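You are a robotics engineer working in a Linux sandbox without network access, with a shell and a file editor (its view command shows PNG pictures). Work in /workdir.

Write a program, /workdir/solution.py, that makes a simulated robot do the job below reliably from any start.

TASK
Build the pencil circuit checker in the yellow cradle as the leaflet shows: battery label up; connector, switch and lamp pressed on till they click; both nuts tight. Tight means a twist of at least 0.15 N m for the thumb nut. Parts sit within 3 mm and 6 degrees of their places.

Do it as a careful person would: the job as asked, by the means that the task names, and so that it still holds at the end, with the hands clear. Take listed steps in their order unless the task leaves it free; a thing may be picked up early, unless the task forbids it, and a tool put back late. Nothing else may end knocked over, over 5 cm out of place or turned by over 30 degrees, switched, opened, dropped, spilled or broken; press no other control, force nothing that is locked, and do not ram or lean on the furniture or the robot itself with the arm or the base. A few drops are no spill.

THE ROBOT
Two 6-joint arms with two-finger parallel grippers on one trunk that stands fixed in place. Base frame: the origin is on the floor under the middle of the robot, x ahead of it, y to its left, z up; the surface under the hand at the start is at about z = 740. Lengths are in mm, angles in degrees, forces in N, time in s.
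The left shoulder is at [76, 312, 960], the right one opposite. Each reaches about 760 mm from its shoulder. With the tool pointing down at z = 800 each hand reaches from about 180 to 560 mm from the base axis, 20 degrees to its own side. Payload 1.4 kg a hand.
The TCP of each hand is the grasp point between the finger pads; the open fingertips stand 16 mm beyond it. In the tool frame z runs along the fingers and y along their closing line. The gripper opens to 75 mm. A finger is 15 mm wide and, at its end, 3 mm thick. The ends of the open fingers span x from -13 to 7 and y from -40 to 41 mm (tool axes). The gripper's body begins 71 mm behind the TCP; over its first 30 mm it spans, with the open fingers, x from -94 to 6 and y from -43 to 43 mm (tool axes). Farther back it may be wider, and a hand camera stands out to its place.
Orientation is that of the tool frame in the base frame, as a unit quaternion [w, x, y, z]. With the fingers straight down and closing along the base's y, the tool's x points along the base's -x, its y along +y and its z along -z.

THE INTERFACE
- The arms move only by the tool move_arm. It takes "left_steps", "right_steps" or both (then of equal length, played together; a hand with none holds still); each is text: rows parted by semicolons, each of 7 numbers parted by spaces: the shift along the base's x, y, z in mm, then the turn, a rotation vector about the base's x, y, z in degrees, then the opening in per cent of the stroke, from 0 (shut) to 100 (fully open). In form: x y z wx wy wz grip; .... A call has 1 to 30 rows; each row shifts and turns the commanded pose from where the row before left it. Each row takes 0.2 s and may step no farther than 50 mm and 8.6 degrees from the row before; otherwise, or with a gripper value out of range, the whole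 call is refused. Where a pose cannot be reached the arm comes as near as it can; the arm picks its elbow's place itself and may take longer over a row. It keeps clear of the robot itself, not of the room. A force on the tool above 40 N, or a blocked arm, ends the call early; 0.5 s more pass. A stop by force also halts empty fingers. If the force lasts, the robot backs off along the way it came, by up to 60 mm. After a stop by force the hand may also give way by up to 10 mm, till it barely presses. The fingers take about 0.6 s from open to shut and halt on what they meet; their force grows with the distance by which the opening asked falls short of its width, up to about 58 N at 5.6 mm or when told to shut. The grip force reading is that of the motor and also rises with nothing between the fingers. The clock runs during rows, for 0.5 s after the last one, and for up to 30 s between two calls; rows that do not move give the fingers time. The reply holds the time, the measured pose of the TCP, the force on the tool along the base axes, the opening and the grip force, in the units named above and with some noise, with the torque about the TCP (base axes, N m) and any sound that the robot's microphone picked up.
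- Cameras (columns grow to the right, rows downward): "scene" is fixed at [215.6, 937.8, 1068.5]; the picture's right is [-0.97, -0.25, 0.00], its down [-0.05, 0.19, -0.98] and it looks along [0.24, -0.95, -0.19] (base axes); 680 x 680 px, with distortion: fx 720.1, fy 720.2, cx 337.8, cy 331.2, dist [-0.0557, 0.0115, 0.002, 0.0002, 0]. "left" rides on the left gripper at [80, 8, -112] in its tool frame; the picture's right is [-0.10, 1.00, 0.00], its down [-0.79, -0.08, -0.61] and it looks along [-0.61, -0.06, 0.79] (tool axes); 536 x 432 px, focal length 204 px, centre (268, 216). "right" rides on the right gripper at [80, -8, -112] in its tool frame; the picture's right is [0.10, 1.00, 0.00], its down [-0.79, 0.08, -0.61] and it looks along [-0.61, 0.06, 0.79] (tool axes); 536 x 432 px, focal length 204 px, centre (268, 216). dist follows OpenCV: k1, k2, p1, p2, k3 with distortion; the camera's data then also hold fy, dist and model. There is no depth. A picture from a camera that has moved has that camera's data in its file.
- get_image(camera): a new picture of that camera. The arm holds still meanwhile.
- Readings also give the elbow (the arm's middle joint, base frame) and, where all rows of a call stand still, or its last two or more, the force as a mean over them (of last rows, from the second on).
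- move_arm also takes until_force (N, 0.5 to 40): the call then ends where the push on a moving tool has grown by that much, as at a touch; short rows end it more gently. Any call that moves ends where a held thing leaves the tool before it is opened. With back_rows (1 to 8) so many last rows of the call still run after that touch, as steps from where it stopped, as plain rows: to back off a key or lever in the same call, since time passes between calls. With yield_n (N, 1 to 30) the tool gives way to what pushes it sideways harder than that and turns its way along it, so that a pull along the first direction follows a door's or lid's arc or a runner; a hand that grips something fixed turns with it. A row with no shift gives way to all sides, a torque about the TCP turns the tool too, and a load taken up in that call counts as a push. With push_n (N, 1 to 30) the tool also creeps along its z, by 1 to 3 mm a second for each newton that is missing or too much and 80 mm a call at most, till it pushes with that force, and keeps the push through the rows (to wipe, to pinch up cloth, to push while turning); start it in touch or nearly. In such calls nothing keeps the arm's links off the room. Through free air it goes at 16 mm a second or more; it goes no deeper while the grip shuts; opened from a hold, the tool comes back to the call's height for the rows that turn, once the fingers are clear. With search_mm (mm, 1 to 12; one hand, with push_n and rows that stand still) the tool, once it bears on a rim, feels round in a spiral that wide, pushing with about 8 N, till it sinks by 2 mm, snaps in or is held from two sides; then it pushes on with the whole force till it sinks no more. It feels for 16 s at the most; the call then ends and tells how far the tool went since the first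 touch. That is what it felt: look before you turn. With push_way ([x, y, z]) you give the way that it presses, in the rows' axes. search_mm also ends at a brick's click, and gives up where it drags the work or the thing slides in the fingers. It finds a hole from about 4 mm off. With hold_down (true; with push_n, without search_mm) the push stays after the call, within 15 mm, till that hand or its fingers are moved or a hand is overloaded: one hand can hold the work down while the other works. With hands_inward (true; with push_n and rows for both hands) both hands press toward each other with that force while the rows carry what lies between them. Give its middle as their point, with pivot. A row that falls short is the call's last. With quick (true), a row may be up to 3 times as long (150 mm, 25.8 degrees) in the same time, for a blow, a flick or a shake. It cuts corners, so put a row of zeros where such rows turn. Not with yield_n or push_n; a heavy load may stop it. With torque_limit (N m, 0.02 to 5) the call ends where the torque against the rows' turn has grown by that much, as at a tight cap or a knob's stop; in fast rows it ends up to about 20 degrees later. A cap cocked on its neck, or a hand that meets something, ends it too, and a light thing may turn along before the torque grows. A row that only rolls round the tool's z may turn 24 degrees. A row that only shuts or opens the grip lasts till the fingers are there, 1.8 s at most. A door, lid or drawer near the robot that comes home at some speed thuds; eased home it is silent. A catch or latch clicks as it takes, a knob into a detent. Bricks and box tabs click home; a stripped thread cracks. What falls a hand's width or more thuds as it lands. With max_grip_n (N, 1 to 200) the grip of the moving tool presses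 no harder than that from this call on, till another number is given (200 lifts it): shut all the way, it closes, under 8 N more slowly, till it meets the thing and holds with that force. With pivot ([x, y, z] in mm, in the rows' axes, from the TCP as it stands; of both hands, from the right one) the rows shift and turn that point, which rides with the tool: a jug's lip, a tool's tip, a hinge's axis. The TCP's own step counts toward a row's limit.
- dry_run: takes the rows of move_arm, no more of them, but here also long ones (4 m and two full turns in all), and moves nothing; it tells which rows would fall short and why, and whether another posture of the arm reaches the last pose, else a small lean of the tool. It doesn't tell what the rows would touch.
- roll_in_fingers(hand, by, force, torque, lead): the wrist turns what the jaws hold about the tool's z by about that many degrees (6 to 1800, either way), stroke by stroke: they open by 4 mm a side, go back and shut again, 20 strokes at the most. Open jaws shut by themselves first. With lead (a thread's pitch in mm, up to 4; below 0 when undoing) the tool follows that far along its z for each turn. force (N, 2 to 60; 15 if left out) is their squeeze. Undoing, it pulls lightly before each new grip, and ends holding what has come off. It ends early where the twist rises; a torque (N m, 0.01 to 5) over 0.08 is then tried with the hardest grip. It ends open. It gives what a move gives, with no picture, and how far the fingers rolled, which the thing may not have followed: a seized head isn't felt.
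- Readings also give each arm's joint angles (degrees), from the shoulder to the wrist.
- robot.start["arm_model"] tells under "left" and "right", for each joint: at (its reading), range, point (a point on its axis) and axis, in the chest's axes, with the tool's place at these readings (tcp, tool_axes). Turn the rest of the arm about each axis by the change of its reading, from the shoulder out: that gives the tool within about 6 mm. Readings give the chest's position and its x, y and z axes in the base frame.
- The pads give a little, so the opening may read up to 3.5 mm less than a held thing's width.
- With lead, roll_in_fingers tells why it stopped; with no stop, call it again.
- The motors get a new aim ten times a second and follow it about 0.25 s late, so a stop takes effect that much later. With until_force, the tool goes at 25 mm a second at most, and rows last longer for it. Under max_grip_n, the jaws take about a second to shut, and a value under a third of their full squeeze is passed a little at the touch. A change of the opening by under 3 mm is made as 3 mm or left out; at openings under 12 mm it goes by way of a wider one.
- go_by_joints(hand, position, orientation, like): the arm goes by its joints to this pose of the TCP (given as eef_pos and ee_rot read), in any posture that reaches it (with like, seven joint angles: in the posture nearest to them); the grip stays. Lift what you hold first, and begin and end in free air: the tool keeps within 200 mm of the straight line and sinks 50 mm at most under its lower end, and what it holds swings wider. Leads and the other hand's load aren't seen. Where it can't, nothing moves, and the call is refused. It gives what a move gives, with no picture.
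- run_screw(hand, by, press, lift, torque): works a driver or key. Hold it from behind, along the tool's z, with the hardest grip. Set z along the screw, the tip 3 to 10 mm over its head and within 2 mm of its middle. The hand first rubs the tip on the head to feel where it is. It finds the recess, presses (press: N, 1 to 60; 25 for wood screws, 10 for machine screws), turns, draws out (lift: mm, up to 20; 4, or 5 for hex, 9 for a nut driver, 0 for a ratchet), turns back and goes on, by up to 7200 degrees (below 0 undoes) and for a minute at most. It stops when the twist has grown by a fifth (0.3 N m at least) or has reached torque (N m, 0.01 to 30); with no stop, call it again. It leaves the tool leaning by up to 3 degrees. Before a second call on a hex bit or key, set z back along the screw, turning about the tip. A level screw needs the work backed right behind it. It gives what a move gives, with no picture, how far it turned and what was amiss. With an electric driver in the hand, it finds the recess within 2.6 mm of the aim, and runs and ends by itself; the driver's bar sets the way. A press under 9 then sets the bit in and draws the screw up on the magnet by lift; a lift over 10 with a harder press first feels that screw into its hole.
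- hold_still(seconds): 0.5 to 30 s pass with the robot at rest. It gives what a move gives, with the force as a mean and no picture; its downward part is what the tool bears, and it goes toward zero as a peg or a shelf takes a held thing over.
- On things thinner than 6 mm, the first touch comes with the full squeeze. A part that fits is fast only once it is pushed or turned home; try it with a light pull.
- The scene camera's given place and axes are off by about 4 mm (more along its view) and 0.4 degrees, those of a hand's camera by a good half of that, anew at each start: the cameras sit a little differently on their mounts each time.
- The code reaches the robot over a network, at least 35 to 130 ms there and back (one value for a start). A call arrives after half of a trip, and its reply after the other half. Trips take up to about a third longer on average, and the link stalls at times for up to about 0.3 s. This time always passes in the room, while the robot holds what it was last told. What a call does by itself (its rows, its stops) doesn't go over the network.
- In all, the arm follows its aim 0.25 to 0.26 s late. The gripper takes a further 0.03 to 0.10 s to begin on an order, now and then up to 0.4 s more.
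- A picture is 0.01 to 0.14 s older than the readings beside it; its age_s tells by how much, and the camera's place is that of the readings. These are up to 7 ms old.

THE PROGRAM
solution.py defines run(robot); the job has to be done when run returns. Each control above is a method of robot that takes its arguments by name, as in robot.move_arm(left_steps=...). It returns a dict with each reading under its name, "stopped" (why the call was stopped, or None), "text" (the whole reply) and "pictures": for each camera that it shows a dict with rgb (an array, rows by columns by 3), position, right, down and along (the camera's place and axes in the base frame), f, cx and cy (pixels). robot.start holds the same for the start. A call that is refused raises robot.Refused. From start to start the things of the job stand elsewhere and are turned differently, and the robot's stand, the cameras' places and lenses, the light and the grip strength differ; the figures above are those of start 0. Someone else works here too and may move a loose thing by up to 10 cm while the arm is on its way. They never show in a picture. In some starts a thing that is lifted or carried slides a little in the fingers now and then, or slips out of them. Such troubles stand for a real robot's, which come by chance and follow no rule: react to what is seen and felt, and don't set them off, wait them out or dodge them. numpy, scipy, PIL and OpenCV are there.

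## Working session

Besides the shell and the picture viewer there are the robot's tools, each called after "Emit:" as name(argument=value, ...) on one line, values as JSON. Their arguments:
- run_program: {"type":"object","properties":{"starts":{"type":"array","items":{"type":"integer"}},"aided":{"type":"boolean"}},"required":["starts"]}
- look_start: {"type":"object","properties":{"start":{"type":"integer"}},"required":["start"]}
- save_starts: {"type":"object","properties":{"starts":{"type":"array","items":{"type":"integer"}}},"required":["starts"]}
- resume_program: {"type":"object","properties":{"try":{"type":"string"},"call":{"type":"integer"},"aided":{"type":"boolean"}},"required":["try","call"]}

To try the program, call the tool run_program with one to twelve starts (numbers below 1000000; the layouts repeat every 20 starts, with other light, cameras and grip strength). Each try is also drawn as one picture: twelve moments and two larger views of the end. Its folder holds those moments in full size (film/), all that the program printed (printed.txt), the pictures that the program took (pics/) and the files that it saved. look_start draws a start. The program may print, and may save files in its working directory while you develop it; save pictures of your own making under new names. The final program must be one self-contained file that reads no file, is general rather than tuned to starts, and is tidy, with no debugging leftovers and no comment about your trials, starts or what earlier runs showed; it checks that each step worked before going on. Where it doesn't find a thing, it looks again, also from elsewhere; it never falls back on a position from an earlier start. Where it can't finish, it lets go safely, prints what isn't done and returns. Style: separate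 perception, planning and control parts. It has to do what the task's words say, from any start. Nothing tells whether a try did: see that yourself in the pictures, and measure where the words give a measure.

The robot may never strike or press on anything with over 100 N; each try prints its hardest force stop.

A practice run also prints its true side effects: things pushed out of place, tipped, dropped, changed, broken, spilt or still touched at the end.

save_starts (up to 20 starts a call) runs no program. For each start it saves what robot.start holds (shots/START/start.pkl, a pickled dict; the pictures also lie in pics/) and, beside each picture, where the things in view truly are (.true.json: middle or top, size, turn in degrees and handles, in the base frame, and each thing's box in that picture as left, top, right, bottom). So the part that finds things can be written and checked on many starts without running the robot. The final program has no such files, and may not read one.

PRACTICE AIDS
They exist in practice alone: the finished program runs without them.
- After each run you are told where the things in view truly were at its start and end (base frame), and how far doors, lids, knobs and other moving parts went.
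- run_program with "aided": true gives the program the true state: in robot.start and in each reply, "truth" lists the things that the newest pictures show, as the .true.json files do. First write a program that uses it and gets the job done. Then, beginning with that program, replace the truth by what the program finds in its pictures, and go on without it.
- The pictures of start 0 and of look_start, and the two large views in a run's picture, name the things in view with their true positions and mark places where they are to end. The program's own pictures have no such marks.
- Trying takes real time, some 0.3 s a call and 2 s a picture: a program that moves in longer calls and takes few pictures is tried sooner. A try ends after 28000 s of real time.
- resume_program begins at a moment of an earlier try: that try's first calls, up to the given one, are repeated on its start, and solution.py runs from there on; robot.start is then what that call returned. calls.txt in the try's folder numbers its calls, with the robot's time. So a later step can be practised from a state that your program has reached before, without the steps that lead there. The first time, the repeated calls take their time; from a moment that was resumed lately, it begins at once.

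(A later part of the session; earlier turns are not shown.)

View /workdir/start0/pics/000_right.png

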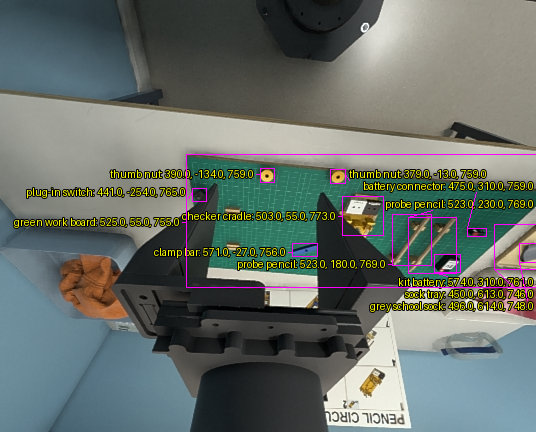

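View /workdir/start0/pics/000_scene.png

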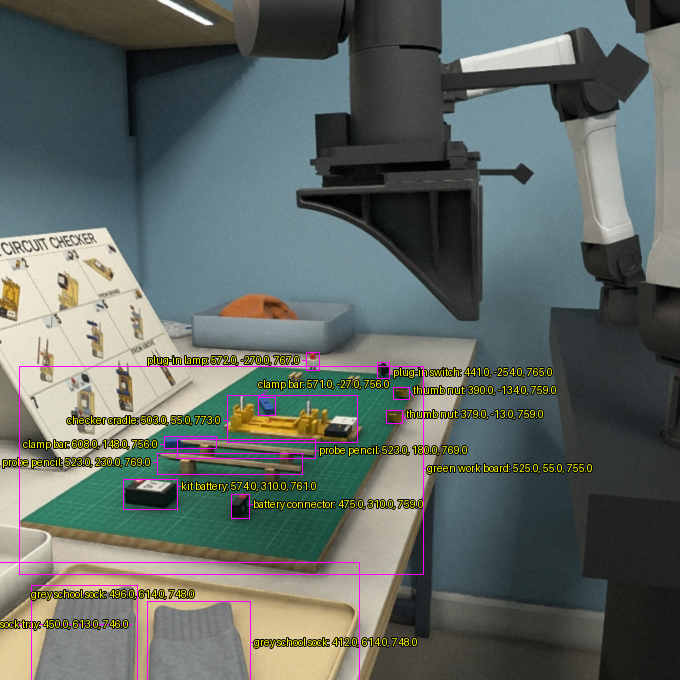

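```bash
cd /workdir; cat tab.py; python3 tab.py; ls shots/0 shots/0/pics v runs/004_start13; cat dev/f3.py dev/f4.py dev/f5.py
```

```text
import json,glob,pickle
for s in range(20):
    th={}
    for c in ('scene','left','right'):
        for t in json.load(open(f'shots/{s}/pics/000_{c}.true.json'))['things']:
            th[(t['name'],tuple(t['centre']) if 'centre' in t else None)]=t
    d=pickle.load(open(f'shots/{s}/start.pkl','rb'))
    print('==',s,'L',d['left_eef_pos'],'R',d['right_eef_pos'],'cam',d['pictures']['scene']['position'],d['pictures']['scene']['f'],d['pictures']['left']['f'],d['pictures']['right']['f'],d['chest position'], 'dist' in d['pictures']['left'])
    for k in sorted(th):
        t=th[k]
        if 'sock' in k[0]: continue
        print('   ',k[0],k[1],t.get('size'),t.get('yaw'),t.get('tilt'),t.get('foot_top_z'))
== 0 L [246.7, 479.2, 1005.9] R [308.7, -131.1, 970.3] cam [ 215.6  937.8 1068.5] 720.1 203.9 203.9 [0.1, -0.1, 960.1] False
    battery connector (475.0, 310.0, 759.0) [26.0, 14.0, 10.0] -90.0 90 [752.0, 766.0]
    checker cradle (503.0, 55.0, 773.0) [60.0, 163.0, 42.0] -90.0 0 [752.0, 794.0]
    clamp bar (571.0, -27.0, 756.0) [62.0, 14.0, 9.0] 120.0 0 [752.0, 761.0]
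    clamp bar (608.0, 148.0, 756.0) [62.0, 14.0, 9.0] -160.0 0 [752.0, 761.0]
    green work board (525.0, 55.0, 755.0) [660.0, 300.0, 30.0] -90.0 0 [740.0, 770.0]
    kit battery (574.0, 310.0, 761.0) [26.0, 18.0, 49.0] -90.0 90 [752.0, 769.0]
    plug-in lamp (572.0, -270.0, 767.0) [20.0, 16.0, 31.0] -27.0 0 [752.0, 783.0]
    plug-in switch (441.0, -254.0, 765.0) [20.0, 16.0, 26.0] 122.0 0 [752.0, 778.0]
    probe pencil (523.0, 180.0, 769.0) [7.0, 8.0, 172.0] 0.0 90 [766.0, 773.0]
    probe pencil (523.0, 230.0, 769.0) [7.0, 8.0, 172.0] 0.0 90 [766.0, 773.0]
    thumb nut (379.0, -13.0, 759.0) [22.0, 22.0, 14.0] -135.0 0 [752.0, 766.0]
    thumb nut (390.0, -134.0, 759.0) [22.0, 22.0, 14.0] 63.0 0 [752.0, 766.0]
== 1 L [254.3, 470.1, 968.9] R [259.8, -83.0, 1001.4] cam [-145.2  687.3 1269.3] 768.8 203.9 203.9 [0.1, -0.0, 960.0] False
    battery connector (375.0, 210.0, 759.0) [26.0, 14.0, 10.0] -90.0 90 [752.0, 766.0]
    checker cradle (404.0, -45.0, 773.0) [60.0, 163.0, 42.0] -90.0 0 [752.0, 794.0]
    clamp bar (506.0, 115.0, 756.0) [62.0, 14.0, 9.0] -170.0 0 [752.0, 761.0]
    clamp bar (552.0, -90.0, 756.0) [62.0, 14.0, 9.0] 104.0 0 [752.0, 761.0]
    green work board (425.0, -45.0, 755.0) [660.0, 300.0, 30.0] -90.0 0 [740.0, 770.0]
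    kit battery (474.0, 210.0, 761.0) [26.0, 18.0, 49.0] -90.0 90 [752.0, 769.0]
    pink wiping cloth (576.0, 459.0, 766.0) None None None None
    plug-in lamp (348.0, -358.0, 767.0) [20.0, 16.0, 31.0] 167.0 0 [752.0, 783.0]
    plug-in switch (526.0, -267.0, 765.0) [20.0, 16.0, 26.0] 137.0 0 [752.0, 778.0]
    probe pencil (423.0, 80.0, 769.0) [7.0, 8.0, 172.0] -6.0 90 [766.0, 773.0]
    probe pencil (423.0, 130.0, 769.0) [7.0, 8.0, 172.0] -6.0 90 [766.0, 773.0]
    thumb nut (360.0, -210.0, 759.0) [22.0, 22.0, 14.0] 90.0 0 [752.0, 766.0]
    thumb nut (557.0, 19.0, 759.0) [22.0, 22.0, 14.0] 63.0 0 [752.0, 766.0]
== 2 L [251.7, 473.2, 968.8] R [320.5, -98.1, 970.1] cam [  92.8   98.6 2143.6] 861.6 203.9 203.9 [-0.0, 0.1, 959.8] False
    battery connector (425.0, 260.0, 759.0) [26.0, 14.0, 10.0] -90.0 90 [752.0, 766.0]
    checker cradle (453.0, 5.0, 773.0) [60.0, 163.0, 42.0] -90.0 0 [752.0, 794.0]
    clamp bar (594.0, -45.0, 756.0) [62.0, 14.0, 9.0] 148.0 0 [752.0, 761.0]
    clamp bar (598.0, 38.0, 756.0) [62.0, 14.0, 9.0] 51.0 0 [752.0, 761.0]
    green work board (475.0, 5.0, 755.0) [660.0, 300.0, 30.0] -90.0 0 [740.0, 770.0]
    kit battery (524.0, 260.0, 761.0) [26.0, 18.0, 49.0] -90.0 90 [752.0, 769.0]
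    pink wiping cloth (626.0, 509.0, 766.0) None None None None
    plug-in lamp (554.0, -263.0, 767.0) [20.0, 16.0, 31.0] 25.0 0 [752.0, 783.0]
    plug-in switch (619.0, -216.0, 765.0) [20.0, 16.0, 26.0] -12.0 0 [752.0, 778.0]
    probe pencil (473.0, 130.0, 769.0) [7.0, 8.0, 172.0] -1.0 90 [766.0, 773.0]
    probe pencil (473.0, 180.0, 769.0) [7.0, 8.0, 172.0] -1.0 90 [766.0, 773.0]
    thumb nut (330.0, -51.0, 759.0) [22.0, 22.0, 14.0] 55.0 0 [752.0, 766.0]
    thumb nut (368.0, -151.0, 759.0) [22.0, 22.0, 14.0] 146.0 0 [752.0, 766.0]
== 3 L [289.6, 415.9, 968.3] R [302.4, -252.0, 970.0] cam [ 178.1  273.6 1811.5] 822.0 203.9 203.9 [0.1, -0.2, 960.0] False
    battery connector (425.0, 160.0, 759.0) [26.0, 14.0, 10.0] -90.0 90 [752.0, 766.0]
    checker cradle (454.0, -95.0, 773.0) [60.0, 163.0, 42.0] -90.0 0 [752.0, 794.0]
    clamp bar (456.0, -187.0, 756.0) [62.0, 14.0, 9.0] -92.0 0 [752.0, 761.0]
    clamp bar (523.0, -2.0, 756.0) [62.0, 14.0, 9.0] -49.0 0 [752.0, 761.0]
    green work board (475.0, -95.0, 755.0) [660.0, 300.0, 30.0] -90.0 0 [740.0, 770.0]
    kit battery (524.0, 160.0, 761.0) [26.0, 18.0, 49.0] -90.0 90 [752.0, 769.0]
    pink wiping cloth (626.0, 409.0, 766.0) None None None None
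    plug-in lamp (479.0, -361.0, 767.0) [20.0, 16.0, 31.0] 141.0 0 [752.0, 783.0]
    plug-in switch (645.0, -353.0, 750.0) [20.0, 16.0, 26.0] -94.0 90 [740.0, 760.0]
    probe pencil (473.0, 30.0, 769.0) [7.0, 8.0, 172.0] -1.0 90 [766.0, 773.0]
    probe pencil (473.0, 80.0, 769.0) [7.0, 8.0, 172.0] -1.0 90 [766.0, 773.0]
    thumb nut (339.0, -275.0, 759.0) [22.0, 22.0, 14.0] 166.0 0 [752.0, 766.0]
    thumb nut (369.0, -181.0, 759.0) [22.0, 22.0, 14.0] -32.0 0 [752.0, 766.0]
== 4 L [297.0, 397.9, 967.9] R [271.9, -193.0, 1030.3] cam [ 214.7 -699.6 1468.6] 637.8 203.9 203.9 [-0.1, -0.1, 960.0] False
    battery connector (375.0, 160.0, 759.0) [26.0, 14.0, 10.0] -90.0 90 [752.0, 766.0]
    checker cradle (403.0, -95.0, 773.0) [60.0, 163.0, 42.0] -90.0 0 [752.0, 794.0]
    clamp bar (414.0, -227.0, 756.0) [62.0, 14.0, 9.0] -68.0 0 [752.0, 761.0]
    clamp bar (556.0, -96.0, 756.0) [62.0, 14.0, 9.0] -67.0 0 [752.0, 761.0]
    green work board (425.0, -95.0, 755.0) [660.0, 300.0, 30.0] -90.0 0 [740.0, 770.0]
    kit battery (474.0, 160.0, 761.0) [26.0, 18.0, 49.0] -90.0 90 [752.0, 769.0]
    pink wiping cloth (576.0, 408.0, 766.0) None None None None
    plug-in lamp (301.0, -316.0, 767.0) [20.0, 16.0, 31.0] 76.0 0 [752.0, 783.0]
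    plug-in switch (396.0, -395.0, 765.0) [20.0, 16.0, 26.0] -13.0 0 [752.0, 778.0]
    probe pencil (423.0, 30.0, 769.0) [7.0, 8.0, 172.0] 0.0 90 [766.0, 773.0]
    probe pencil (423.0, 80.0, 769.0) [7.0, 8.0, 172.0] 0.0 90 [766.0, 773.0]
    thumb nut (339.0, -259.0, 759.0) [22.0, 22.0, 14.0] -23.0 0 [752.0, 766.0]
    thumb nut (360.0, -200.0, 759.0) [22.0, 22.0, 14.0] 90.0 0 [752.0, 766.0]
== 5 L [306.0, 135.1, 970.0] R [258.6, -92.6, 1022.7] cam [ 158.4  790.2 1087.8] 861.6 203.9 203.9 [-0.0, -0.1, 960.0] False
    battery connector (325.0, 260.0, 759.0) [26.0, 14.0, 10.0] -90.0 90 [752.0, 766.0]
    checker cradle (353.0, 5.0, 773.0) [60.0, 163.0, 42.0] -90.0 0 [752.0, 794.0]
    circuit checker leaflet (681.0, -16.0, 873.0) [420.0, 193.0, 265.0] -95.0 0 [740.0, 1005.0]
    clamp bar (446.0, -95.0, 756.0) [62.0, 14.0, 9.0] -102.0 0 [752.0, 761.0]
    clamp bar (451.0, 148.0, 756.0) [62.0, 14.0, 9.0] 179.0 0 [752.0, 761.0]
    green work board (375.0, 5.0, 755.0) [660.0, 300.0, 30.0] -90.0 0 [740.0, 770.0]
    kit battery (424.0, 260.0, 761.0) [26.0, 18.0, 49.0] -90.0 90 [752.0, 769.0]
    plug-in lamp (490.0, -293.0, 767.0) [20.0, 16.0, 31.0] -32.0 0 [752.0, 783.0]
    plug-in switch (288.0, -283.0, 765.0) [20.0, 16.0, 26.0] -1.0 0 [752.0, 778.0]
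    probe pencil (373.0, 130.0, 769.0) [7.0, 8.0, 172.0] 0.0 90 [766.0, 773.0]
    probe pencil (373.0, 180.0, 769.0) [7.0, 8.0, 172.0] 0.0 90 [766.0, 773.0]
    thumb nut (279.0, -108.0, 759.0) [22.0, 22.0, 14.0] 6.0 0 [752.0, 766.0]
    thumb nut (310.0, -160.0, 759.0) [22.0, 22.0, 14.0] 90.0 0 [752.0, 766.0]
== 6 L [297.5, 150.3, 970.1] R [247.2, -114.7, 1027.2] cam [ 134.9  751.9 1091.5] 764.2 203.9 203.9 [-0.1, 0.0, 960.0] False
    battery connector (375.0, 260.0, 759.0) [26.0, 14.0, 10.0] -90.0 90 [752.0, 766.0]
    checker cradle (403.0, 5.0, 773.0) [60.0, 163.0, 42.0] -90.0 0 [752.0, 794.0]
    clamp bar (514.0, -69.0, 756.0) [62.0, 14.0, 9.0] -26.0 0 [752.0, 761.0]
    clamp bar (558.0, 45.0, 756.0) [62.0, 14.0, 9.0] -77.0 0 [752.0, 761.0]
    green work board (425.0, 5.0, 755.0) [660.0, 300.0, 30.0] -90.0 0 [740.0, 770.0]
    kit battery (474.0, 260.0, 761.0) [26.0, 18.0, 49.0] -90.0 90 [752.0, 769.0]
    plug-in lamp (521.0, -244.0, 767.0) [20.0, 16.0, 31.0] -42.0 0 [752.0, 783.0]
    plug-in switch (454.0, -320.0, 765.0) [20.0, 16.0, 26.0] 93.0 0 [752.0, 778.0]
    probe pencil (423.0, 130.0, 769.0) [7.0, 8.0, 172.0] -2.0 90 [766.0, 773.0]
    probe pencil (423.0, 180.0, 769.0) [7.0, 8.0, 172.0] -2.0 90 [766.0, 773.0]
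    thumb nut (280.0, -171.0, 759.0) [22.0, 22.0, 14.0] -114.0 0 [752.0, 766.0]
    thumb nut (281.0, 36.0, 759.0) [22.0, 22.0, 14.0] 85.0 0 [752.0, 766.0]
== 7 L [277.4, 436.4, 967.8] R [294.6, -154.9, 970.1] cam [-345.7 1482.4 1172.1] 861.6 203.9 203.9 [0.0, -0.1, 960.0] False
    battery connector (375.0, 210.0, 759.0) [26.0, 14.0, 10.0] -90.0 90 [752.0, 766.0]
    checker cradle (404.0, -45.0, 773.0) [60.0, 163.0, 42.0] -90.0 0 [752.0, 794.0]
    clamp bar (380.0, -163.0, 756.0) [62.0, 14.0, 9.0] -48.0 0 [752.0, 761.0]
    clamp bar (529.0, 82.0, 756.0) [62.0, 14.0, 9.0] -173.0 0 [752.0, 761.0]
    green work board (425.0, -45.0, 755.0) [660.0, 300.0, 30.0] -90.0 0 [740.0, 770.0]
    kit battery (474.0, 210.0, 761.0) [26.0, 18.0, 49.0] -90.0 90 [752.0, 769.0]
    pink wiping cloth (576.0, 459.0, 766.0) None None None None
    plug-in lamp (448.0, -347.0, 767.0) [20.0, 16.0, 31.0] -78.0 0 [752.0, 783.0]
    plug-in switch (355.0, -322.0, 765.0) [20.0, 16.0, 26.0] 156.0 0 [752.0, 778.0]
    probe pencil (423.0, 80.0, 769.0) [7.0, 8.0, 172.0] -2.0 90 [766.0, 773.0]
    probe pencil (423.0, 130.0, 769.0) [7.0, 8.0, 172.0] -2.0 90 [766.0, 773.0]
    thumb nut (392.0, -223.0, 759.0) [22.0, 22.0, 14.0] 175.0 0 [752.0, 766.0]
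    thumb nut (555.0, -65.0, 759.0) [22.0, 22.0, 14.0] 61.0 0 [752.0, 766.0]
== 8 L [276.1, 439.9, 1004.0] R [299.4, -148.0, 1009.6] cam [-149.9  729.7 1243.5] 776.6 203.9 203.9 [0.1, 0.2, 960.2] False
    battery connector (325.0, 210.0, 759.0) [26.0, 14.0, 10.0] -90.0 90 [752.0, 766.0]
    checker cradle (354.0, -45.0, 773.0) [60.0, 163.0, 42.0] -90.0 0 [752.0, 794.0]
    clamp bar (407.0, 125.0, 756.0) [62.0, 14.0, 9.0] 98.0 0 [752.0, 761.0]
    clamp bar (479.0, 8.0, 756.0) [62.0, 14.0, 9.0] -116.0 0 [752.0, 761.0]
    green work board (375.0, -45.0, 755.0) [660.0, 300.0, 30.0] -90.0 0 [740.0, 770.0]
    kit battery (424.0, 210.0, 761.0) [26.0, 18.0, 49.0] -90.0 90 [752.0, 769.0]
    pink wiping cloth (526.0, 458.0, 766.0) None None None None
    plug-in lamp (513.0, -309.0, 767.0) [20.0, 16.0, 31.0] -60.0 0 [752.0, 783.0]
    plug-in switch (291.0, -336.0, 765.0) [20.0, 16.0, 26.0] 80.0 0 [752.0, 778.0]
    probe pencil (373.0, 80.0, 769.0) [7.0, 8.0, 172.0] -1.0 90 [766.0, 773.0]
    probe pencil (373.0, 130.0, 769.0) [7.0, 8.0, 172.0] -1.0 90 [766.0, 773.0]
    thumb nut (267.0, -230.0, 759.0) [22.0, 22.0, 14.0] 137.0 0 [752.0, 766.0]
    thumb nut (442.0, -158.0, 759.0) [22.0, 22.0, 14.0] 114.0 0 [752.0, 766.0]
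== 9 L [287.0, 169.7, 1032.5] R [321.0, -92.2, 970.3] cam [ 170.4  731.7 1105.1] 685.7 203.9 203.9 [-0.1, -0.2, 960.1] False
    battery connector (325.0, 260.0, 759.0) [26.0, 14.0, 10.0] -90.0 90 [752.0, 766.0]
    checker cradle (353.0, 5.0, 773.0) [60.0, 163.0, 42.0] -90.0 0 [752.0, 794.0]
    circuit checker leaflet (671.0, -4.0, 873.0) [420.0, 193.0, 265.0] -90.0 0 [740.0, 1005.0]
    clamp bar (206.0, 44.0, 747.0) [62.0, 14.0, 9.0] -89.0 90 [740.0, 754.0]
    clamp bar (497.0, 10.0, 756.0) [62.0, 14.0, 9.0] 13.0 0 [752.0, 761.0]
    green work board (375.0, 5.0, 755.0) [660.0, 300.0, 30.0] -90.0 0 [740.0, 770.0]
    kit battery (424.0, 260.0, 761.0) [26.0, 18.0, 49.0] -90.0 90 [752.0, 769.0]
    plug-in lamp (312.0, -297.0, 767.0) [20.0, 16.0, 31.0] -153.0 0 [752.0, 783.0]
    plug-in switch (310.0, -223.0, 765.0) [20.0, 16.0, 26.0] -70.0 0 [752.0, 778.0]
    probe pencil (373.0, 130.0, 769.0) [7.0, 8.0, 172.0] -4.0 90 [766.0, 773.0]
    probe pencil (373.0, 180.0, 769.0) [7.0, 8.0, 172.0] -4.0 90 [766.0, 773.0]
    thumb nut (279.0, -161.0, 759.0) [22.0, 22.0, 14.0] -164.0 0 [752.0, 766.0]
    thumb nut (450.0, 74.0, 759.0) [22.0, 22.0, 14.0] -32.0 0 [752.0, 766.0]
== 10 L [340.3, 272.0, 969.9] R [271.9, -16.2, 970.3] cam [  18.6  825.3 1073.5] 678.7 203.9 203.9 [-0.0, 0.1, 959.9] False
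    battery connector (325.0, 360.0, 759.0) [26.0, 14.0, 10.0] -90.0 90 [752.0, 766.0]
    checker cradle (353.0, 105.0, 773.0) [60.0, 163.0, 42.0] -90.0 0 [752.0, 794.0]
    circuit checker leaflet (669.0, 36.0, 873.0) [420.0, 193.0, 265.0] -94.0 0 [740.0, 1005.0]
    clamp bar (277.0, 5.0, 756.0) [62.0, 14.0, 9.0] -67.0 0 [752.0, 761.0]
    clamp bar (436.0, 9.0, 756.0) [62.0, 14.0, 9.0] 41.0 0 [752.0, 761.0]
    green work board (375.0, 105.0, 755.0) [660.0, 300.0, 30.0] -90.0 0 [740.0, 770.0]
    kit battery (424.0, 360.0, 761.0) [26.0, 18.0, 49.0] -90.0 90 [752.0, 769.0]
    pink wiping cloth (526.0, 608.0, 766.0) None None None None
    plug-in lamp (256.0, -190.0, 767.0) [20.0, 16.0, 31.0] -45.0 0 [752.0, 783.0]
    plug-in switch (237.0, -154.0, 765.0) [20.0, 16.0, 26.0] -87.0 0 [752.0, 778.0]
    probe pencil (373.0, 230.0, 769.0) [7.0, 8.0, 172.0] -3.0 90 [766.0, 773.0]
    probe pencil (373.0, 280.0, 769.0) [7.0, 8.0, 172.0] -3.0 90 [766.0, 773.0]
    thumb nut (334.0, -63.0, 759.0) [22.0, 22.0, 14.0] 75.0 0 [752.0, 766.0]
    thumb nut (432.0, 167.0, 759.0) [22.0, 22.0, 14.0] -175.0 0 [752.0, 766.0]
== 11 L [299.5, 148.6, 1025.6] R [312.9, -116.4, 970.2] cam [  39.  1003.2 1255.9] 861.6 203.9 203.9 [0.1, 0.1, 960.2] False
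    battery connector (375.0, 210.0, 759.0) [26.0, 14.0, 10.0] -90.0 90 [752.0, 766.0]
    checker cradle (403.0, -45.0, 773.0) [60.0, 163.0, 42.0] -90.0 0 [752.0, 794.0]
    circuit checker leaflet (707.0, -55.0, 873.0) [420.0, 193.0, 265.0] -89.0 0 [740.0, 1005.0]
    clamp bar (505.0, 98.0, 756.0) [62.0, 14.0, 9.0] 96.0 0 [752.0, 761.0]
    clamp bar (511.0, -158.0, 756.0) [62.0, 14.0, 9.0] -148.0 0 [752.0, 761.0]
    green work board (425.0, -45.0, 755.0) [660.0, 300.0, 30.0] -90.0 0 [740.0, 770.0]
    kit battery (474.0, 210.0, 761.0) [26.0, 18.0, 49.0] -90.0 90 [752.0, 769.0]
    plug-in lamp (538.0, -338.0, 767.0) [20.0, 16.0, 31.0] 75.0 0 [752.0, 783.0]
    plug-in switch (459.0, -304.0, 765.0) [20.0, 16.0, 26.0] -112.0 0 [752.0, 778.0]
    probe pencil (423.0, 80.0, 769.0) [7.0, 8.0, 172.0] -5.0 90 [766.0, 773.0]
    probe pencil (423.0, 130.0, 769.0) [7.0, 8.0, 172.0] -5.0 90 [766.0, 773.0]
    thumb nut (317.0, -199.0, 759.0) [22.0, 22.0, 14.0] -124.0 0 [752.0, 766.0]
    thumb nut (533.0, 17.0, 759.0) [22.0, 22.0, 14.0] -127.0 0 [752.0, 766.0]
== 12 L [333.0, 213.4, 969.9] R [271.0, -40.4, 1000.6] cam [ 120.6  799.8 1240.4] 655.9 203.9 203.9 [-0.2, -0.2, 959.9] False
    battery connector (275.0, 310.0, 759.0) [26.0, 14.0, 10.0] -90.0 90 [752.0, 766.0]
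    checker cradle (303.0, 55.0, 773.0) [60.0, 163.0, 42.0] -90.0 0 [752.0, 794.0]
    circuit checker leaflet (636.0, 21.0, 873.0) [420.0, 193.0, 265.0] -94.0 0 [740.0, 1005.0]
< truncated lines 184-192 >
...pencil (323.0, 230.0, 769.0) [7.0, 8.0, 172.0] 0.0 90 [766.0, 773.0]
    thumb nut (219.0, -81.0, 759.0) [22.0, 22.0, 14.0] 22.0 0 [752.0, 766.0]
    thumb nut (344.0, -106.0, 759.0) [22.0, 22.0, 14.0] -15.0 0 [752.0, 766.0]
== 13 L [319.6, 231.2, 970.0] R [273.4, -28.0, 969.9] cam [  70.6  774.7 1092.4] 724.3 203.9 203.9 [0.1, 0.3, 960.1] False
    battery connector (275.0, 310.0, 759.0) [26.0, 14.0, 10.0] -90.0 90 [752.0, 766.0]
    checker cradle (303.0, 55.0, 773.0) [60.0, 163.0, 42.0] -90.0 0 [752.0, 794.0]
    circuit checker leaflet (616.0, 5.0, 873.0) [420.0, 193.0, 265.0] -92.0 0 [740.0, 1005.0]
    clamp bar (419.0, 209.0, 756.0) [62.0, 14.0, 9.0] -164.0 0 [752.0, 761.0]
    clamp bar (464.0, -59.0, 756.0) [62.0, 14.0, 9.0] -88.0 0 [752.0, 761.0]
    green work board (325.0, 55.0, 755.0) [660.0, 300.0, 30.0] -90.0 0 [740.0, 770.0]
    kit battery (374.0, 310.0, 761.0) [26.0, 18.0, 49.0] -90.0 90 [752.0, 769.0]
    pink wiping cloth (476.0, 559.0, 766.0) None None None None
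    plug-in lamp (236.0, -265.0, 767.0) [20.0, 16.0, 31.0] 57.0 0 [752.0, 783.0]
    plug-in switch (216.0, -169.0, 765.0) [20.0, 16.0, 26.0] -179.0 0 [752.0, 778.0]
    probe pencil (323.0, 180.0, 769.0) [7.0, 8.0, 172.0] 0.0 90 [766.0, 773.0]
    probe pencil (323.0, 230.0, 769.0) [7.0, 8.0, 172.0] 0.0 90 [766.0, 773.0]
    thumb nut (221.0, -126.0, 759.0) [22.0, 22.0, 14.0] -2.0 0 [752.0, 766.0]
    thumb nut (312.0, -74.0, 759.0) [22.0, 22.0, 14.0] 168.0 0 [752.0, 766.0]
== 14 L [261.1, 462.2, 970.3] R [317.5, -107.8, 970.0] cam [ 112.2  110.5 1774.3] 611.7 203.9 203.9 [-0.2, 0.0, 960.0] False
    battery connector (425.0, 260.0, 759.0) [26.0, 14.0, 10.0] -90.0 90 [752.0, 766.0]
    checker cradle (453.0, 5.0, 773.0) [60.0, 163.0, 42.0] -90.0 0 [752.0, 794.0]
    clamp bar (356.0, -93.0, 756.0) [62.0, 14.0, 9.0] -34.0 0 [752.0, 761.0]
    clamp bar (568.0, 53.0, 756.0) [62.0, 14.0, 9.0] -82.0 0 [752.0, 761.0]
    green work board (475.0, 5.0, 755.0) [660.0, 300.0, 30.0] -90.0 0 [740.0, 770.0]
    kit battery (524.0, 260.0, 761.0) [26.0, 18.0, 49.0] -90.0 90 [752.0, 769.0]
    pink wiping cloth (626.0, 509.0, 766.0) None None None None
    plug-in lamp (496.0, -304.0, 767.0) [20.0, 16.0, 31.0] 18.0 0 [752.0, 783.0]
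    plug-in switch (377.0, -279.0, 765.0) [20.0, 16.0, 26.0] -178.0 0 [752.0, 778.0]
    probe pencil (473.0, 130.0, 769.0) [7.0, 8.0, 172.0] -1.0 90 [766.0, 773.0]
    probe pencil (473.0, 180.0, 769.0) [7.0, 8.0, 172.0] -1.0 90 [766.0, 773.0]
    thumb nut (343.0, -16.0, 759.0) [22.0, 22.0, 14.0] -168.0 0 [752.0, 766.0]
    thumb nut (360.0, -147.0, 759.0) [22.0, 22.0, 14.0] 58.0 0 [752.0, 766.0]
== 15 L [321.8, 88.9, 970.2] R [302.3, -141.7, 1021.3] cam [ 373.7  724.9 1090.3] 644.3 203.9 203.9 [0.1, 0.1, 959.8] False
    battery connector (375.0, 210.0, 759.0) [26.0, 14.0, 10.0] -90.0 90 [752.0, 766.0]
    checker cradle (403.0, -45.0, 773.0) [60.0, 163.0, 42.0] -90.0 0 [752.0, 794.0]
    clamp bar (319.0, -144.0, 756.0) [62.0, 14.0, 9.0] -81.0 0 [752.0, 761.0]
    clamp bar (547.0, -90.0, 756.0) [62.0, 14.0, 9.0] 29.0 0 [752.0, 761.0]
    green work board (425.0, -45.0, 755.0) [660.0, 300.0, 30.0] -90.0 0 [740.0, 770.0]
    kit battery (474.0, 210.0, 761.0) [26.0, 18.0, 49.0] -90.0 90 [752.0, 769.0]
    plug-in lamp (307.0, -359.0, 767.0) [20.0, 16.0, 31.0] 30.0 0 [752.0, 783.0]
    plug-in switch (429.0, -401.0, 748.0) [20.0, 16.0, 26.0] 159.0 90 [740.0, 756.0]
    probe pencil (423.0, 80.0, 769.0) [7.0, 8.0, 172.0] -4.0 90 [766.0, 773.0]
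    probe pencil (423.0, 130.0, 769.0) [7.0, 8.0, 172.0] -4.0 90 [766.0, 773.0]
    thumb nut (389.0, -204.0, 759.0) [22.0, 22.0, 14.0] 9.0 0 [752.0, 766.0]
    thumb nut (511.0, 10.0, 759.0) [22.0, 22.0, 14.0] -165.0 0 [752.0, 766.0]
== 16 L [274.1, 13.0, 990.4] R [310.9, -243.7, 1020.2] cam [ 250.   689.2 1242.6] 750.7 203.9 203.9 [-0.0, 0.1, 960.0] False
    battery connector (325.0, 160.0, 759.0) [26.0, 14.0, 10.0] -90.0 90 [752.0, 766.0]
    checker cradle (353.0, -95.0, 773.0) [60.0, 163.0, 42.0] -90.0 0 [752.0, 794.0]
    circuit checker leaflet (676.0, -137.0, 873.0) [420.0, 193.0, 265.0] -100.0 0 [740.0, 1005.0]
    clamp bar (389.0, -185.0, 756.0) [62.0, 14.0, 9.0] 68.0 0 [752.0, 761.0]
    clamp bar (479.0, -174.0, 756.0) [62.0, 14.0, 9.0] 36.0 0 [752.0, 761.0]
    green work board (375.0, -95.0, 755.0) [660.0, 300.0, 30.0] -90.0 0 [740.0, 770.0]
    kit battery (424.0, 160.0, 761.0) [26.0, 18.0, 49.0] -90.0 90 [752.0, 769.0]
    plug-in lamp (498.0, -385.0, 767.0) [20.0, 16.0, 31.0] 36.0 0 [752.0, 783.0]
    plug-in switch (395.0, -354.0, 765.0) [20.0, 16.0, 26.0] 29.0 0 [752.0, 778.0]
    probe pencil (373.0, 30.0, 769.0) [7.0, 8.0, 172.0] 1.0 90 [766.0, 773.0]
    probe pencil (373.0, 80.0, 769.0) [7.0, 8.0, 172.0] 1.0 90 [766.0, 773.0]
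    thumb nut (240.0, -204.0, 759.0) [22.0, 22.0, 14.0] -99.0 0 [752.0, 766.0]
    thumb nut (338.0, -262.0, 759.0) [22.0, 22.0, 14.0] 124.0 0 [752.0, 766.0]
== 17 L [264.8, 66.1, 970.3] R [308.2, -130.2, 1009.8] cam [3.0000e-01 6.2850e+02 1.0903e+03] 730.8 203.9 203.9 [-0.1, -0.0, 960.1] False
    battery connector (325.0, 210.0, 759.0) [26.0, 14.0, 10.0] -90.0 90 [752.0, 766.0]
    checker cradle (353.0, -45.0, 773.0) [60.0, 163.0, 42.0] -90.0 0 [752.0, 794.0]
    circuit checker leaflet (681.0, -101.0, 873.0) [420.0, 193.0, 265.0] -89.0 0 [740.0, 1005.0]
    clamp bar (498.0, -65.0, 756.0) [62.0, 14.0, 9.0] 154.0 0 [752.0, 761.0]
    clamp bar (503.0, 17.0, 756.0) [62.0, 14.0, 9.0] -110.0 0 [752.0, 761.0]
    green work board (375.0, -45.0, 755.0) [660.0, 300.0, 30.0] -90.0 0 [740.0, 770.0]
    kit battery (424.0, 210.0, 761.0) [26.0, 18.0, 49.0] -90.0 90 [752.0, 769.0]
    plug-in lamp (404.0, -392.0, 756.0) [20.0, 16.0, 31.0] -23.0 0 [740.0, 771.0]
    plug-in switch (453.0, -316.0, 765.0) [20.0, 16.0, 26.0] -95.0 0 [752.0, 778.0]
    probe pencil (373.0, 80.0, 769.0) [7.0, 8.0, 172.0] -1.0 90 [766.0, 773.0]
    probe pencil (373.0, 130.0, 769.0) [7.0, 8.0, 172.0] -1.0 90 [766.0, 773.0]
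    thumb nut (243.0, -200.0, 759.0) [22.0, 22.0, 14.0] -111.0 0 [752.0, 766.0]
    thumb nut (390.0, -163.0, 759.0) [22.0, 22.0, 14.0] -140.0 0 [752.0, 766.0]
== 18 L [302.2, 140.9, 970.1] R [314.8, -108.6, 970.7] cam [  96.9  779.3 1051.9] 842.4 203.9 203.9 [-0.2, 0.1, 959.9] False
    battery connector (375.0, 260.0, 759.0) [26.0, 14.0, 10.0] -90.0 90 [752.0, 766.0]
    checker cradle (403.0, 5.0, 773.0) [60.0, 163.0, 42.0] -90.0 0 [752.0, 794.0]
    circuit checker leaflet (709.0, -66.0, 873.0) [420.0, 193.0, 265.0] -87.0 0 [740.0, 1005.0]
    clamp bar (479.0, -61.0, 756.0) [62.0, 14.0, 9.0] -156.0 0 [752.0, 761.0]
    clamp bar (535.0, -5.0, 756.0) [62.0, 14.0, 9.0] 4.0 0 [752.0, 761.0]
    green work board (425.0, 5.0, 755.0) [660.0, 300.0, 30.0] -90.0 0 [740.0, 770.0]
    kit battery (474.0, 260.0, 761.0) [26.0, 18.0, 49.0] -90.0 90 [752.0, 769.0]
    plug-in lamp (546.0, -262.0, 767.0) [20.0, 16.0, 31.0] -155.0 0 [752.0, 783.0]
    plug-in switch (303.0, -290.0, 765.0) [20.0, 16.0, 26.0] -91.0 0 [752.0, 778.0]
    probe pencil (423.0, 130.0, 769.0) [7.0, 8.0, 172.0] -1.0 90 [766.0, 773.0]
    probe pencil (423.0, 180.0, 769.0) [7.0, 8.0, 172.0] -1.0 90 [766.0, 773.0]
    thumb nut (288.0, -59.0, 759.0) [22.0, 22.0, 14.0] -129.0 0 [752.0, 766.0]
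    thumb nut (470.0, -155.0, 759.0) [22.0, 22.0, 14.0] 176.0 0 [752.0, 766.0]
== 19 L [320.2, 98.3, 969.9] R [300.7, -145.0, 991.9] cam [  73.2  660.  1198.4] 826.6 203.9 203.9 [-0.1, 0.1, 960.0] False
    battery connector (325.0, 210.0, 759.0) [26.0, 14.0, 10.0] -90.0 90 [752.0, 766.0]
    checker cradle (353.0, -45.0, 773.0) [60.0, 163.0, 42.0] -90.0 0 [752.0, 794.0]
    circuit checker leaflet (688.0, -63.0, 873.0) [420.0, 193.0, 265.0] -101.0 0 [740.0, 1005.0]
    clamp bar (250.0, -178.0, 756.0) [62.0, 14.0, 9.0] -11.0 0 [752.0, 761.0]
    clamp bar (507.0, -166.0, 756.0) [62.0, 14.0, 9.0] -123.0 0 [752.0, 761.0]
    green work board (375.0, -45.0, 755.0) [660.0, 300.0, 30.0] -90.0 0 [740.0, 770.0]
    kit battery (424.0, 210.0, 761.0) [26.0, 18.0, 49.0] -90.0 90 [752.0, 769.0]
    plug-in lamp (266.0, -270.0, 767.0) [20.0, 16.0, 31.0] 10.0 0 [752.0, 783.0]
    plug-in switch (276.0, -363.0, 765.0) [20.0, 16.0, 26.0] 100.0 0 [752.0, 778.0]
    probe pencil (373.0, 80.0, 769.0) [7.0, 8.0, 172.0] -4.0 90 [766.0, 773.0]
    probe pencil (373.0, 130.0, 769.0) [7.0, 8.0, 172.0] -4.0 90 [766.0, 773.0]
    thumb nut (327.0, -207.0, 759.0) [22.0, 22.0, 14.0] 47.0 0 [752.0, 766.0]
    thumb nut (494.0, 51.0, 759.0) [22.0, 22.0, 14.0] -80.0 0 [752.0, 766.0]
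runs/004_start13:
calls.txt
film
film.png
log.pkl
pics
printed.txt
solution.py

shots/0:
pics
start.pkl

shots/0/pics:
000_left.json
000_left.png
000_left.true.json
000_right.json
000_right.png
000_right.true.json
000_scene.json
000_scene.png
000_scene.true.json

v:
a.png
all.png
b.png
leaf.png
exec(open('dev/fitdims.py').read())
from base import q2R
M={}
for side in ('left','right'):
    Ts=[]
    for s in range(20):
        d=pickle.load(open(f'shots/{s}/start.pkl','rb')); v=View(d['pictures'][side])
        Ts.append(inv(pose(d[side+'_eef_pos'],q2R(d[side+'_ee_rot'])))@v.told)
    st=np.array([step_between(Ts[0],T) for T in Ts]); M[side]=moved(Ts[0],st.mean(0)); print(side,st.std(0)); print(np.array2string(M[side],precision=4),rot_vector(M[side]))
views={}; W={}; own={}
for s in range(20):
    d=pickle.load(open(f'shots/{s}/start.pkl','rb'))
    for side in M: views[s,side]=View(d['pictures'][side],M[side]); W[s,side]=d[side+'_gripper_width']; own[s,side]=f'{s}{side[0]}'
for k,w,o in (((4,60),0,'13l'),((4,46),75,'13l'),((4,31),75,'13r'),((5,69),26,'11r'),((5,60),0,'11r'),((5,24),75,'11r')):
    p=dict(P[k]); p['cx']+=.5; p['cy']+=.5; views[k]=View(p,M['left' if o[-1]=='l' else 'right']); W[k]=w; own[k]=o
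def fingers(p,k):
    g=type('P',(),p); S=[]
    for s in (1,-1):
        h=W[k]/2*1
        lv=[(15.7,g.xa,g.xb,g.y0,g.t,g.t),(0,g.xa1,g.xb1,g.y0,g.t1,3),(-15,g.xa2,g.xb2,g.y1,g.t2,4),(-30,g.xa3,g.xb3,g.y2,g.t3,5),(-58,g.xa4,-75,g.y2,g.t4,6)]
        for a,b in zip(lv,lv[1:]):
            q=Solid([(x,s*(h+y),z) for z,xa,xb,y0,ta,tb in (a,b) for x,y in ((xa,y0),(xa,ta),(xb,y0),(xb,tb))],'k',1.5); S.append(q)
            if hasattr(q,'points'):
                m=((abs(q.ways[:,2])>.01)|(q.points[:,2]>10))&((q.points[:,0]>0)|(q.points[:,2]>-30)); q.points,q.ways,q.side_a,q.side_b,q.sharp=q.points[m],q.ways[m],q.side_a[m],q.side_b[m],q.sharp[m]&False
    o=own[k]
    return S,pose([p['x'+o],p['y'+o],p['z'+o]])
fingers.key=lambda k:k
top=[]
for v in views.values(): v.screens=top
import cv2
def coarse(k,par):
    v=views[k]; S,fr=fingers(par,k); pts,n=visible_edges(v,S,fr,top)
    I=cv2.GaussianBlur(np.log(v.rgb.mean(2)+20),(0,0),1); gx,gy=cv2.Sobel(I,-1,1,0),cv2.Sobel(I,-1,0,1); best=(0,)
    for d in itertools.product(np.arange(-7,7.1,.7),np.arange(-7,7.1,.7),(-6,-3,0,3,6)):
        t=v.camera[:3,:3]@d; px=np.round(v.project(pts+t)).astype(int); sc=np.sqrt(abs(gx[px[:,1],px[:,0]]*n[:,0]+gy[px[:,1],px[:,0]]*n[:,1])).sum()
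        if sc>best[0]: best=(sc,t)
    return best[1]
shape=dict(zt=15.6,xa=5.5,xb=-7,y0=0,t=1.7,xa1=6,xb1=-17,t1=4.5,xa2=6,xb2=-27,y1=0,t2=8,xa3=6,xb3=-40,y2=0,t3=14,xa4=6,t4=23,k=0)
offs={}
import io,contextlib
def single(k,reaches):
    o=own[k]; b=lambda p,k:fingers({**shape,**p},k); b.key=lambda k:k
    with contextlib.redirect_stdout(io.StringIO()): offs.update(fit(b,{a+o:offs[a+o] for a in 'xyz'},{j:views[j] for j in views if own[j]==o},reaches))
ks=[k for k in views if isinstance(k[1],str)]
for k in ks:
    t=coarse(k,{**shape,**{a+own[k]:0 for a in 'xyz'}}); offs.update({a+own[k]:t[i] for i,a in enumerate('xyz')})
for it in range(8):
    m={a:np.mean([offs[a+own[k]] for k in ks]) for a in 'xz'}
    for n in offs: offs[n]-=m.get(n[0],0)
    for n in shape: shape[n]+=m.get(n[0],0)
    b=lambda p,k:fingers({**offs,**p},k); b.key=lambda k:k
    with contextlib.redirect_stdout(io.StringIO()): shape=fit(b,shape,views,(4,3) if it==0 else (2,1.5),prior=.5)
    for k in ks: single(k,(3,2,1.5))
    print({n:round(float(x),2) for n,x in shape.items()})
O=np.array([[offs[a+own[k]] for a in 'xyz'] for k in ks]); print(O.mean(0),O.std(0)); print({o:np.array([offs[a+o] for a in 'xyz']) for o in ('13l','13r','11r','11l')})
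wr('a.png',grid([overlay(views[k],[fingers({**shape,**offs},k)],500) for k in ((4,60),(5,69),(4,46))],3))
exec(open('dev/fitdims.py').read())
from base import q2R
from kin import Kin
M={s:pose((79.5,g*7.8,-112.3),Rotation.from_matrix([[-g*.0973,-.7872,-.609],[.9953,-g*.077,-g*.0594],[0,-.6118,.791]]).as_matrix()) for s,g in (('left',1),('right',-1))}
for run,st,board in ((4,13,(325,55,752)),(5,11,(425,-45,752))):
  L=load(run); d=pickle.load(open(f'shots/{st}/start.pkl','rb'))
  for side in ('right','left'):
    k=Kin(d,side); A=[];Y=[]; fr=[]
    for i,e in enumerate(L):
        if (run,i) not in P or side not in e['reply']['pictures'] or (run,i)==(5,8): continue
        last=[x for x in L[:i] if x['kind']=='move'][-1]['reply']
        q=np.array(last[side+'_joint angles'])[k.idx]
        told=View(pic(e)).told@inv(M[side]); p,R,Pj,Aj=k.fk(q)
        rd=pose(last[side+'_eef_pos'],q2R(last[side+'_ee_rot']))
        fr.append(np.r_[step_between(pose(p,R),rd),step_between(rd,told)])
        true=shifted(V((run,i)).camera,board)@inv(M[side])
        J=np.r_[np.cross(Aj,p-Pj).T*np.pi/180,Aj.T]
        grav=[sum(m*np.cross(c-Pj[j],[0,0,-1])@Aj[j] for n,c,m in ((1,Pj[2],1.),(2,Pj[3],.6),(5,Pj[5],1.)) if n>=j)/500 for j in range(6)]
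        B=np.eye(6); B[:3,3:]=np.cross(np.eye(3),p-Pj[0]).T*np.pi/180
        C=np.zeros((6,6)); C[:3,:3]=R; C[3:,3:]=R
        A.append(np.c_[J,J*grav,B,C]); Y.append(step_between(told,true))
    if len(A)<6: continue
    fr=np.array(fr); print(run,side,len(A),'fk vs read, read vs told',fr.mean(0),fr.std(0))
    A=np.array(A);Y=np.array(Y); w=1/np.array([.7,.7,.7,.15,.15,.15])
    for name,pr in (('joints+mount',[3]*6+[.01]*6+[1,1,.01,.01,.01,.01]+[2,2,2,.3,.3,.3]),('+sag',[3]*6+[1]*6+[1,1,.01,.01,.01,.01]+[2,2,2,.3,.3,.3]),('all',[3]*6+[1]*6+[5,5,5,1,1,1]+[2,2,2,2,2,2])):
        a=(A*w[:,None]).reshape(-1,24); x=np.linalg.solve(a.T@a+np.diag(1/np.array(pr)**2),a.T@(Y*w).ravel())
        print('  ',name,'res',(Y-A@x).std(0),'\n      ',x)
exec(open('dev/f4.py').read().replace("print(","(lambda *a:0)("))
side='right'; L=load(5); d=pickle.load(open('shots/11/start.pkl','rb')); k=Kin(d,side)
prev=k.at; rows=[]
for i,e in enumerate(L):
    if e['kind']!='move' or e['side']!=side: continue
    r=e['reply']; q=np.array(r[side+'_joint angles'])[k.idx]
    qc=k.ik(e['cp'],e['cR'],q)[0]; qr=k.ik(np.array(r[side+'_eef_pos']),q2R(r[side+'_ee_rot']),q)[0]
    qt=None
    if (5,i+1) in P and side in L[i+1]['reply']['pictures']:
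        T=shifted(V((5,i+1)).camera,(425,-45,752))@inv(M[side]); qt=k.ik(T[:3,3],T[:3,:3],q)[0]-qr
    if i>66 or i%4==3: print(i,'dq',(qc-prev).round(1),'lag',qr-qc,'true-read',qt)
    prev=qc
```

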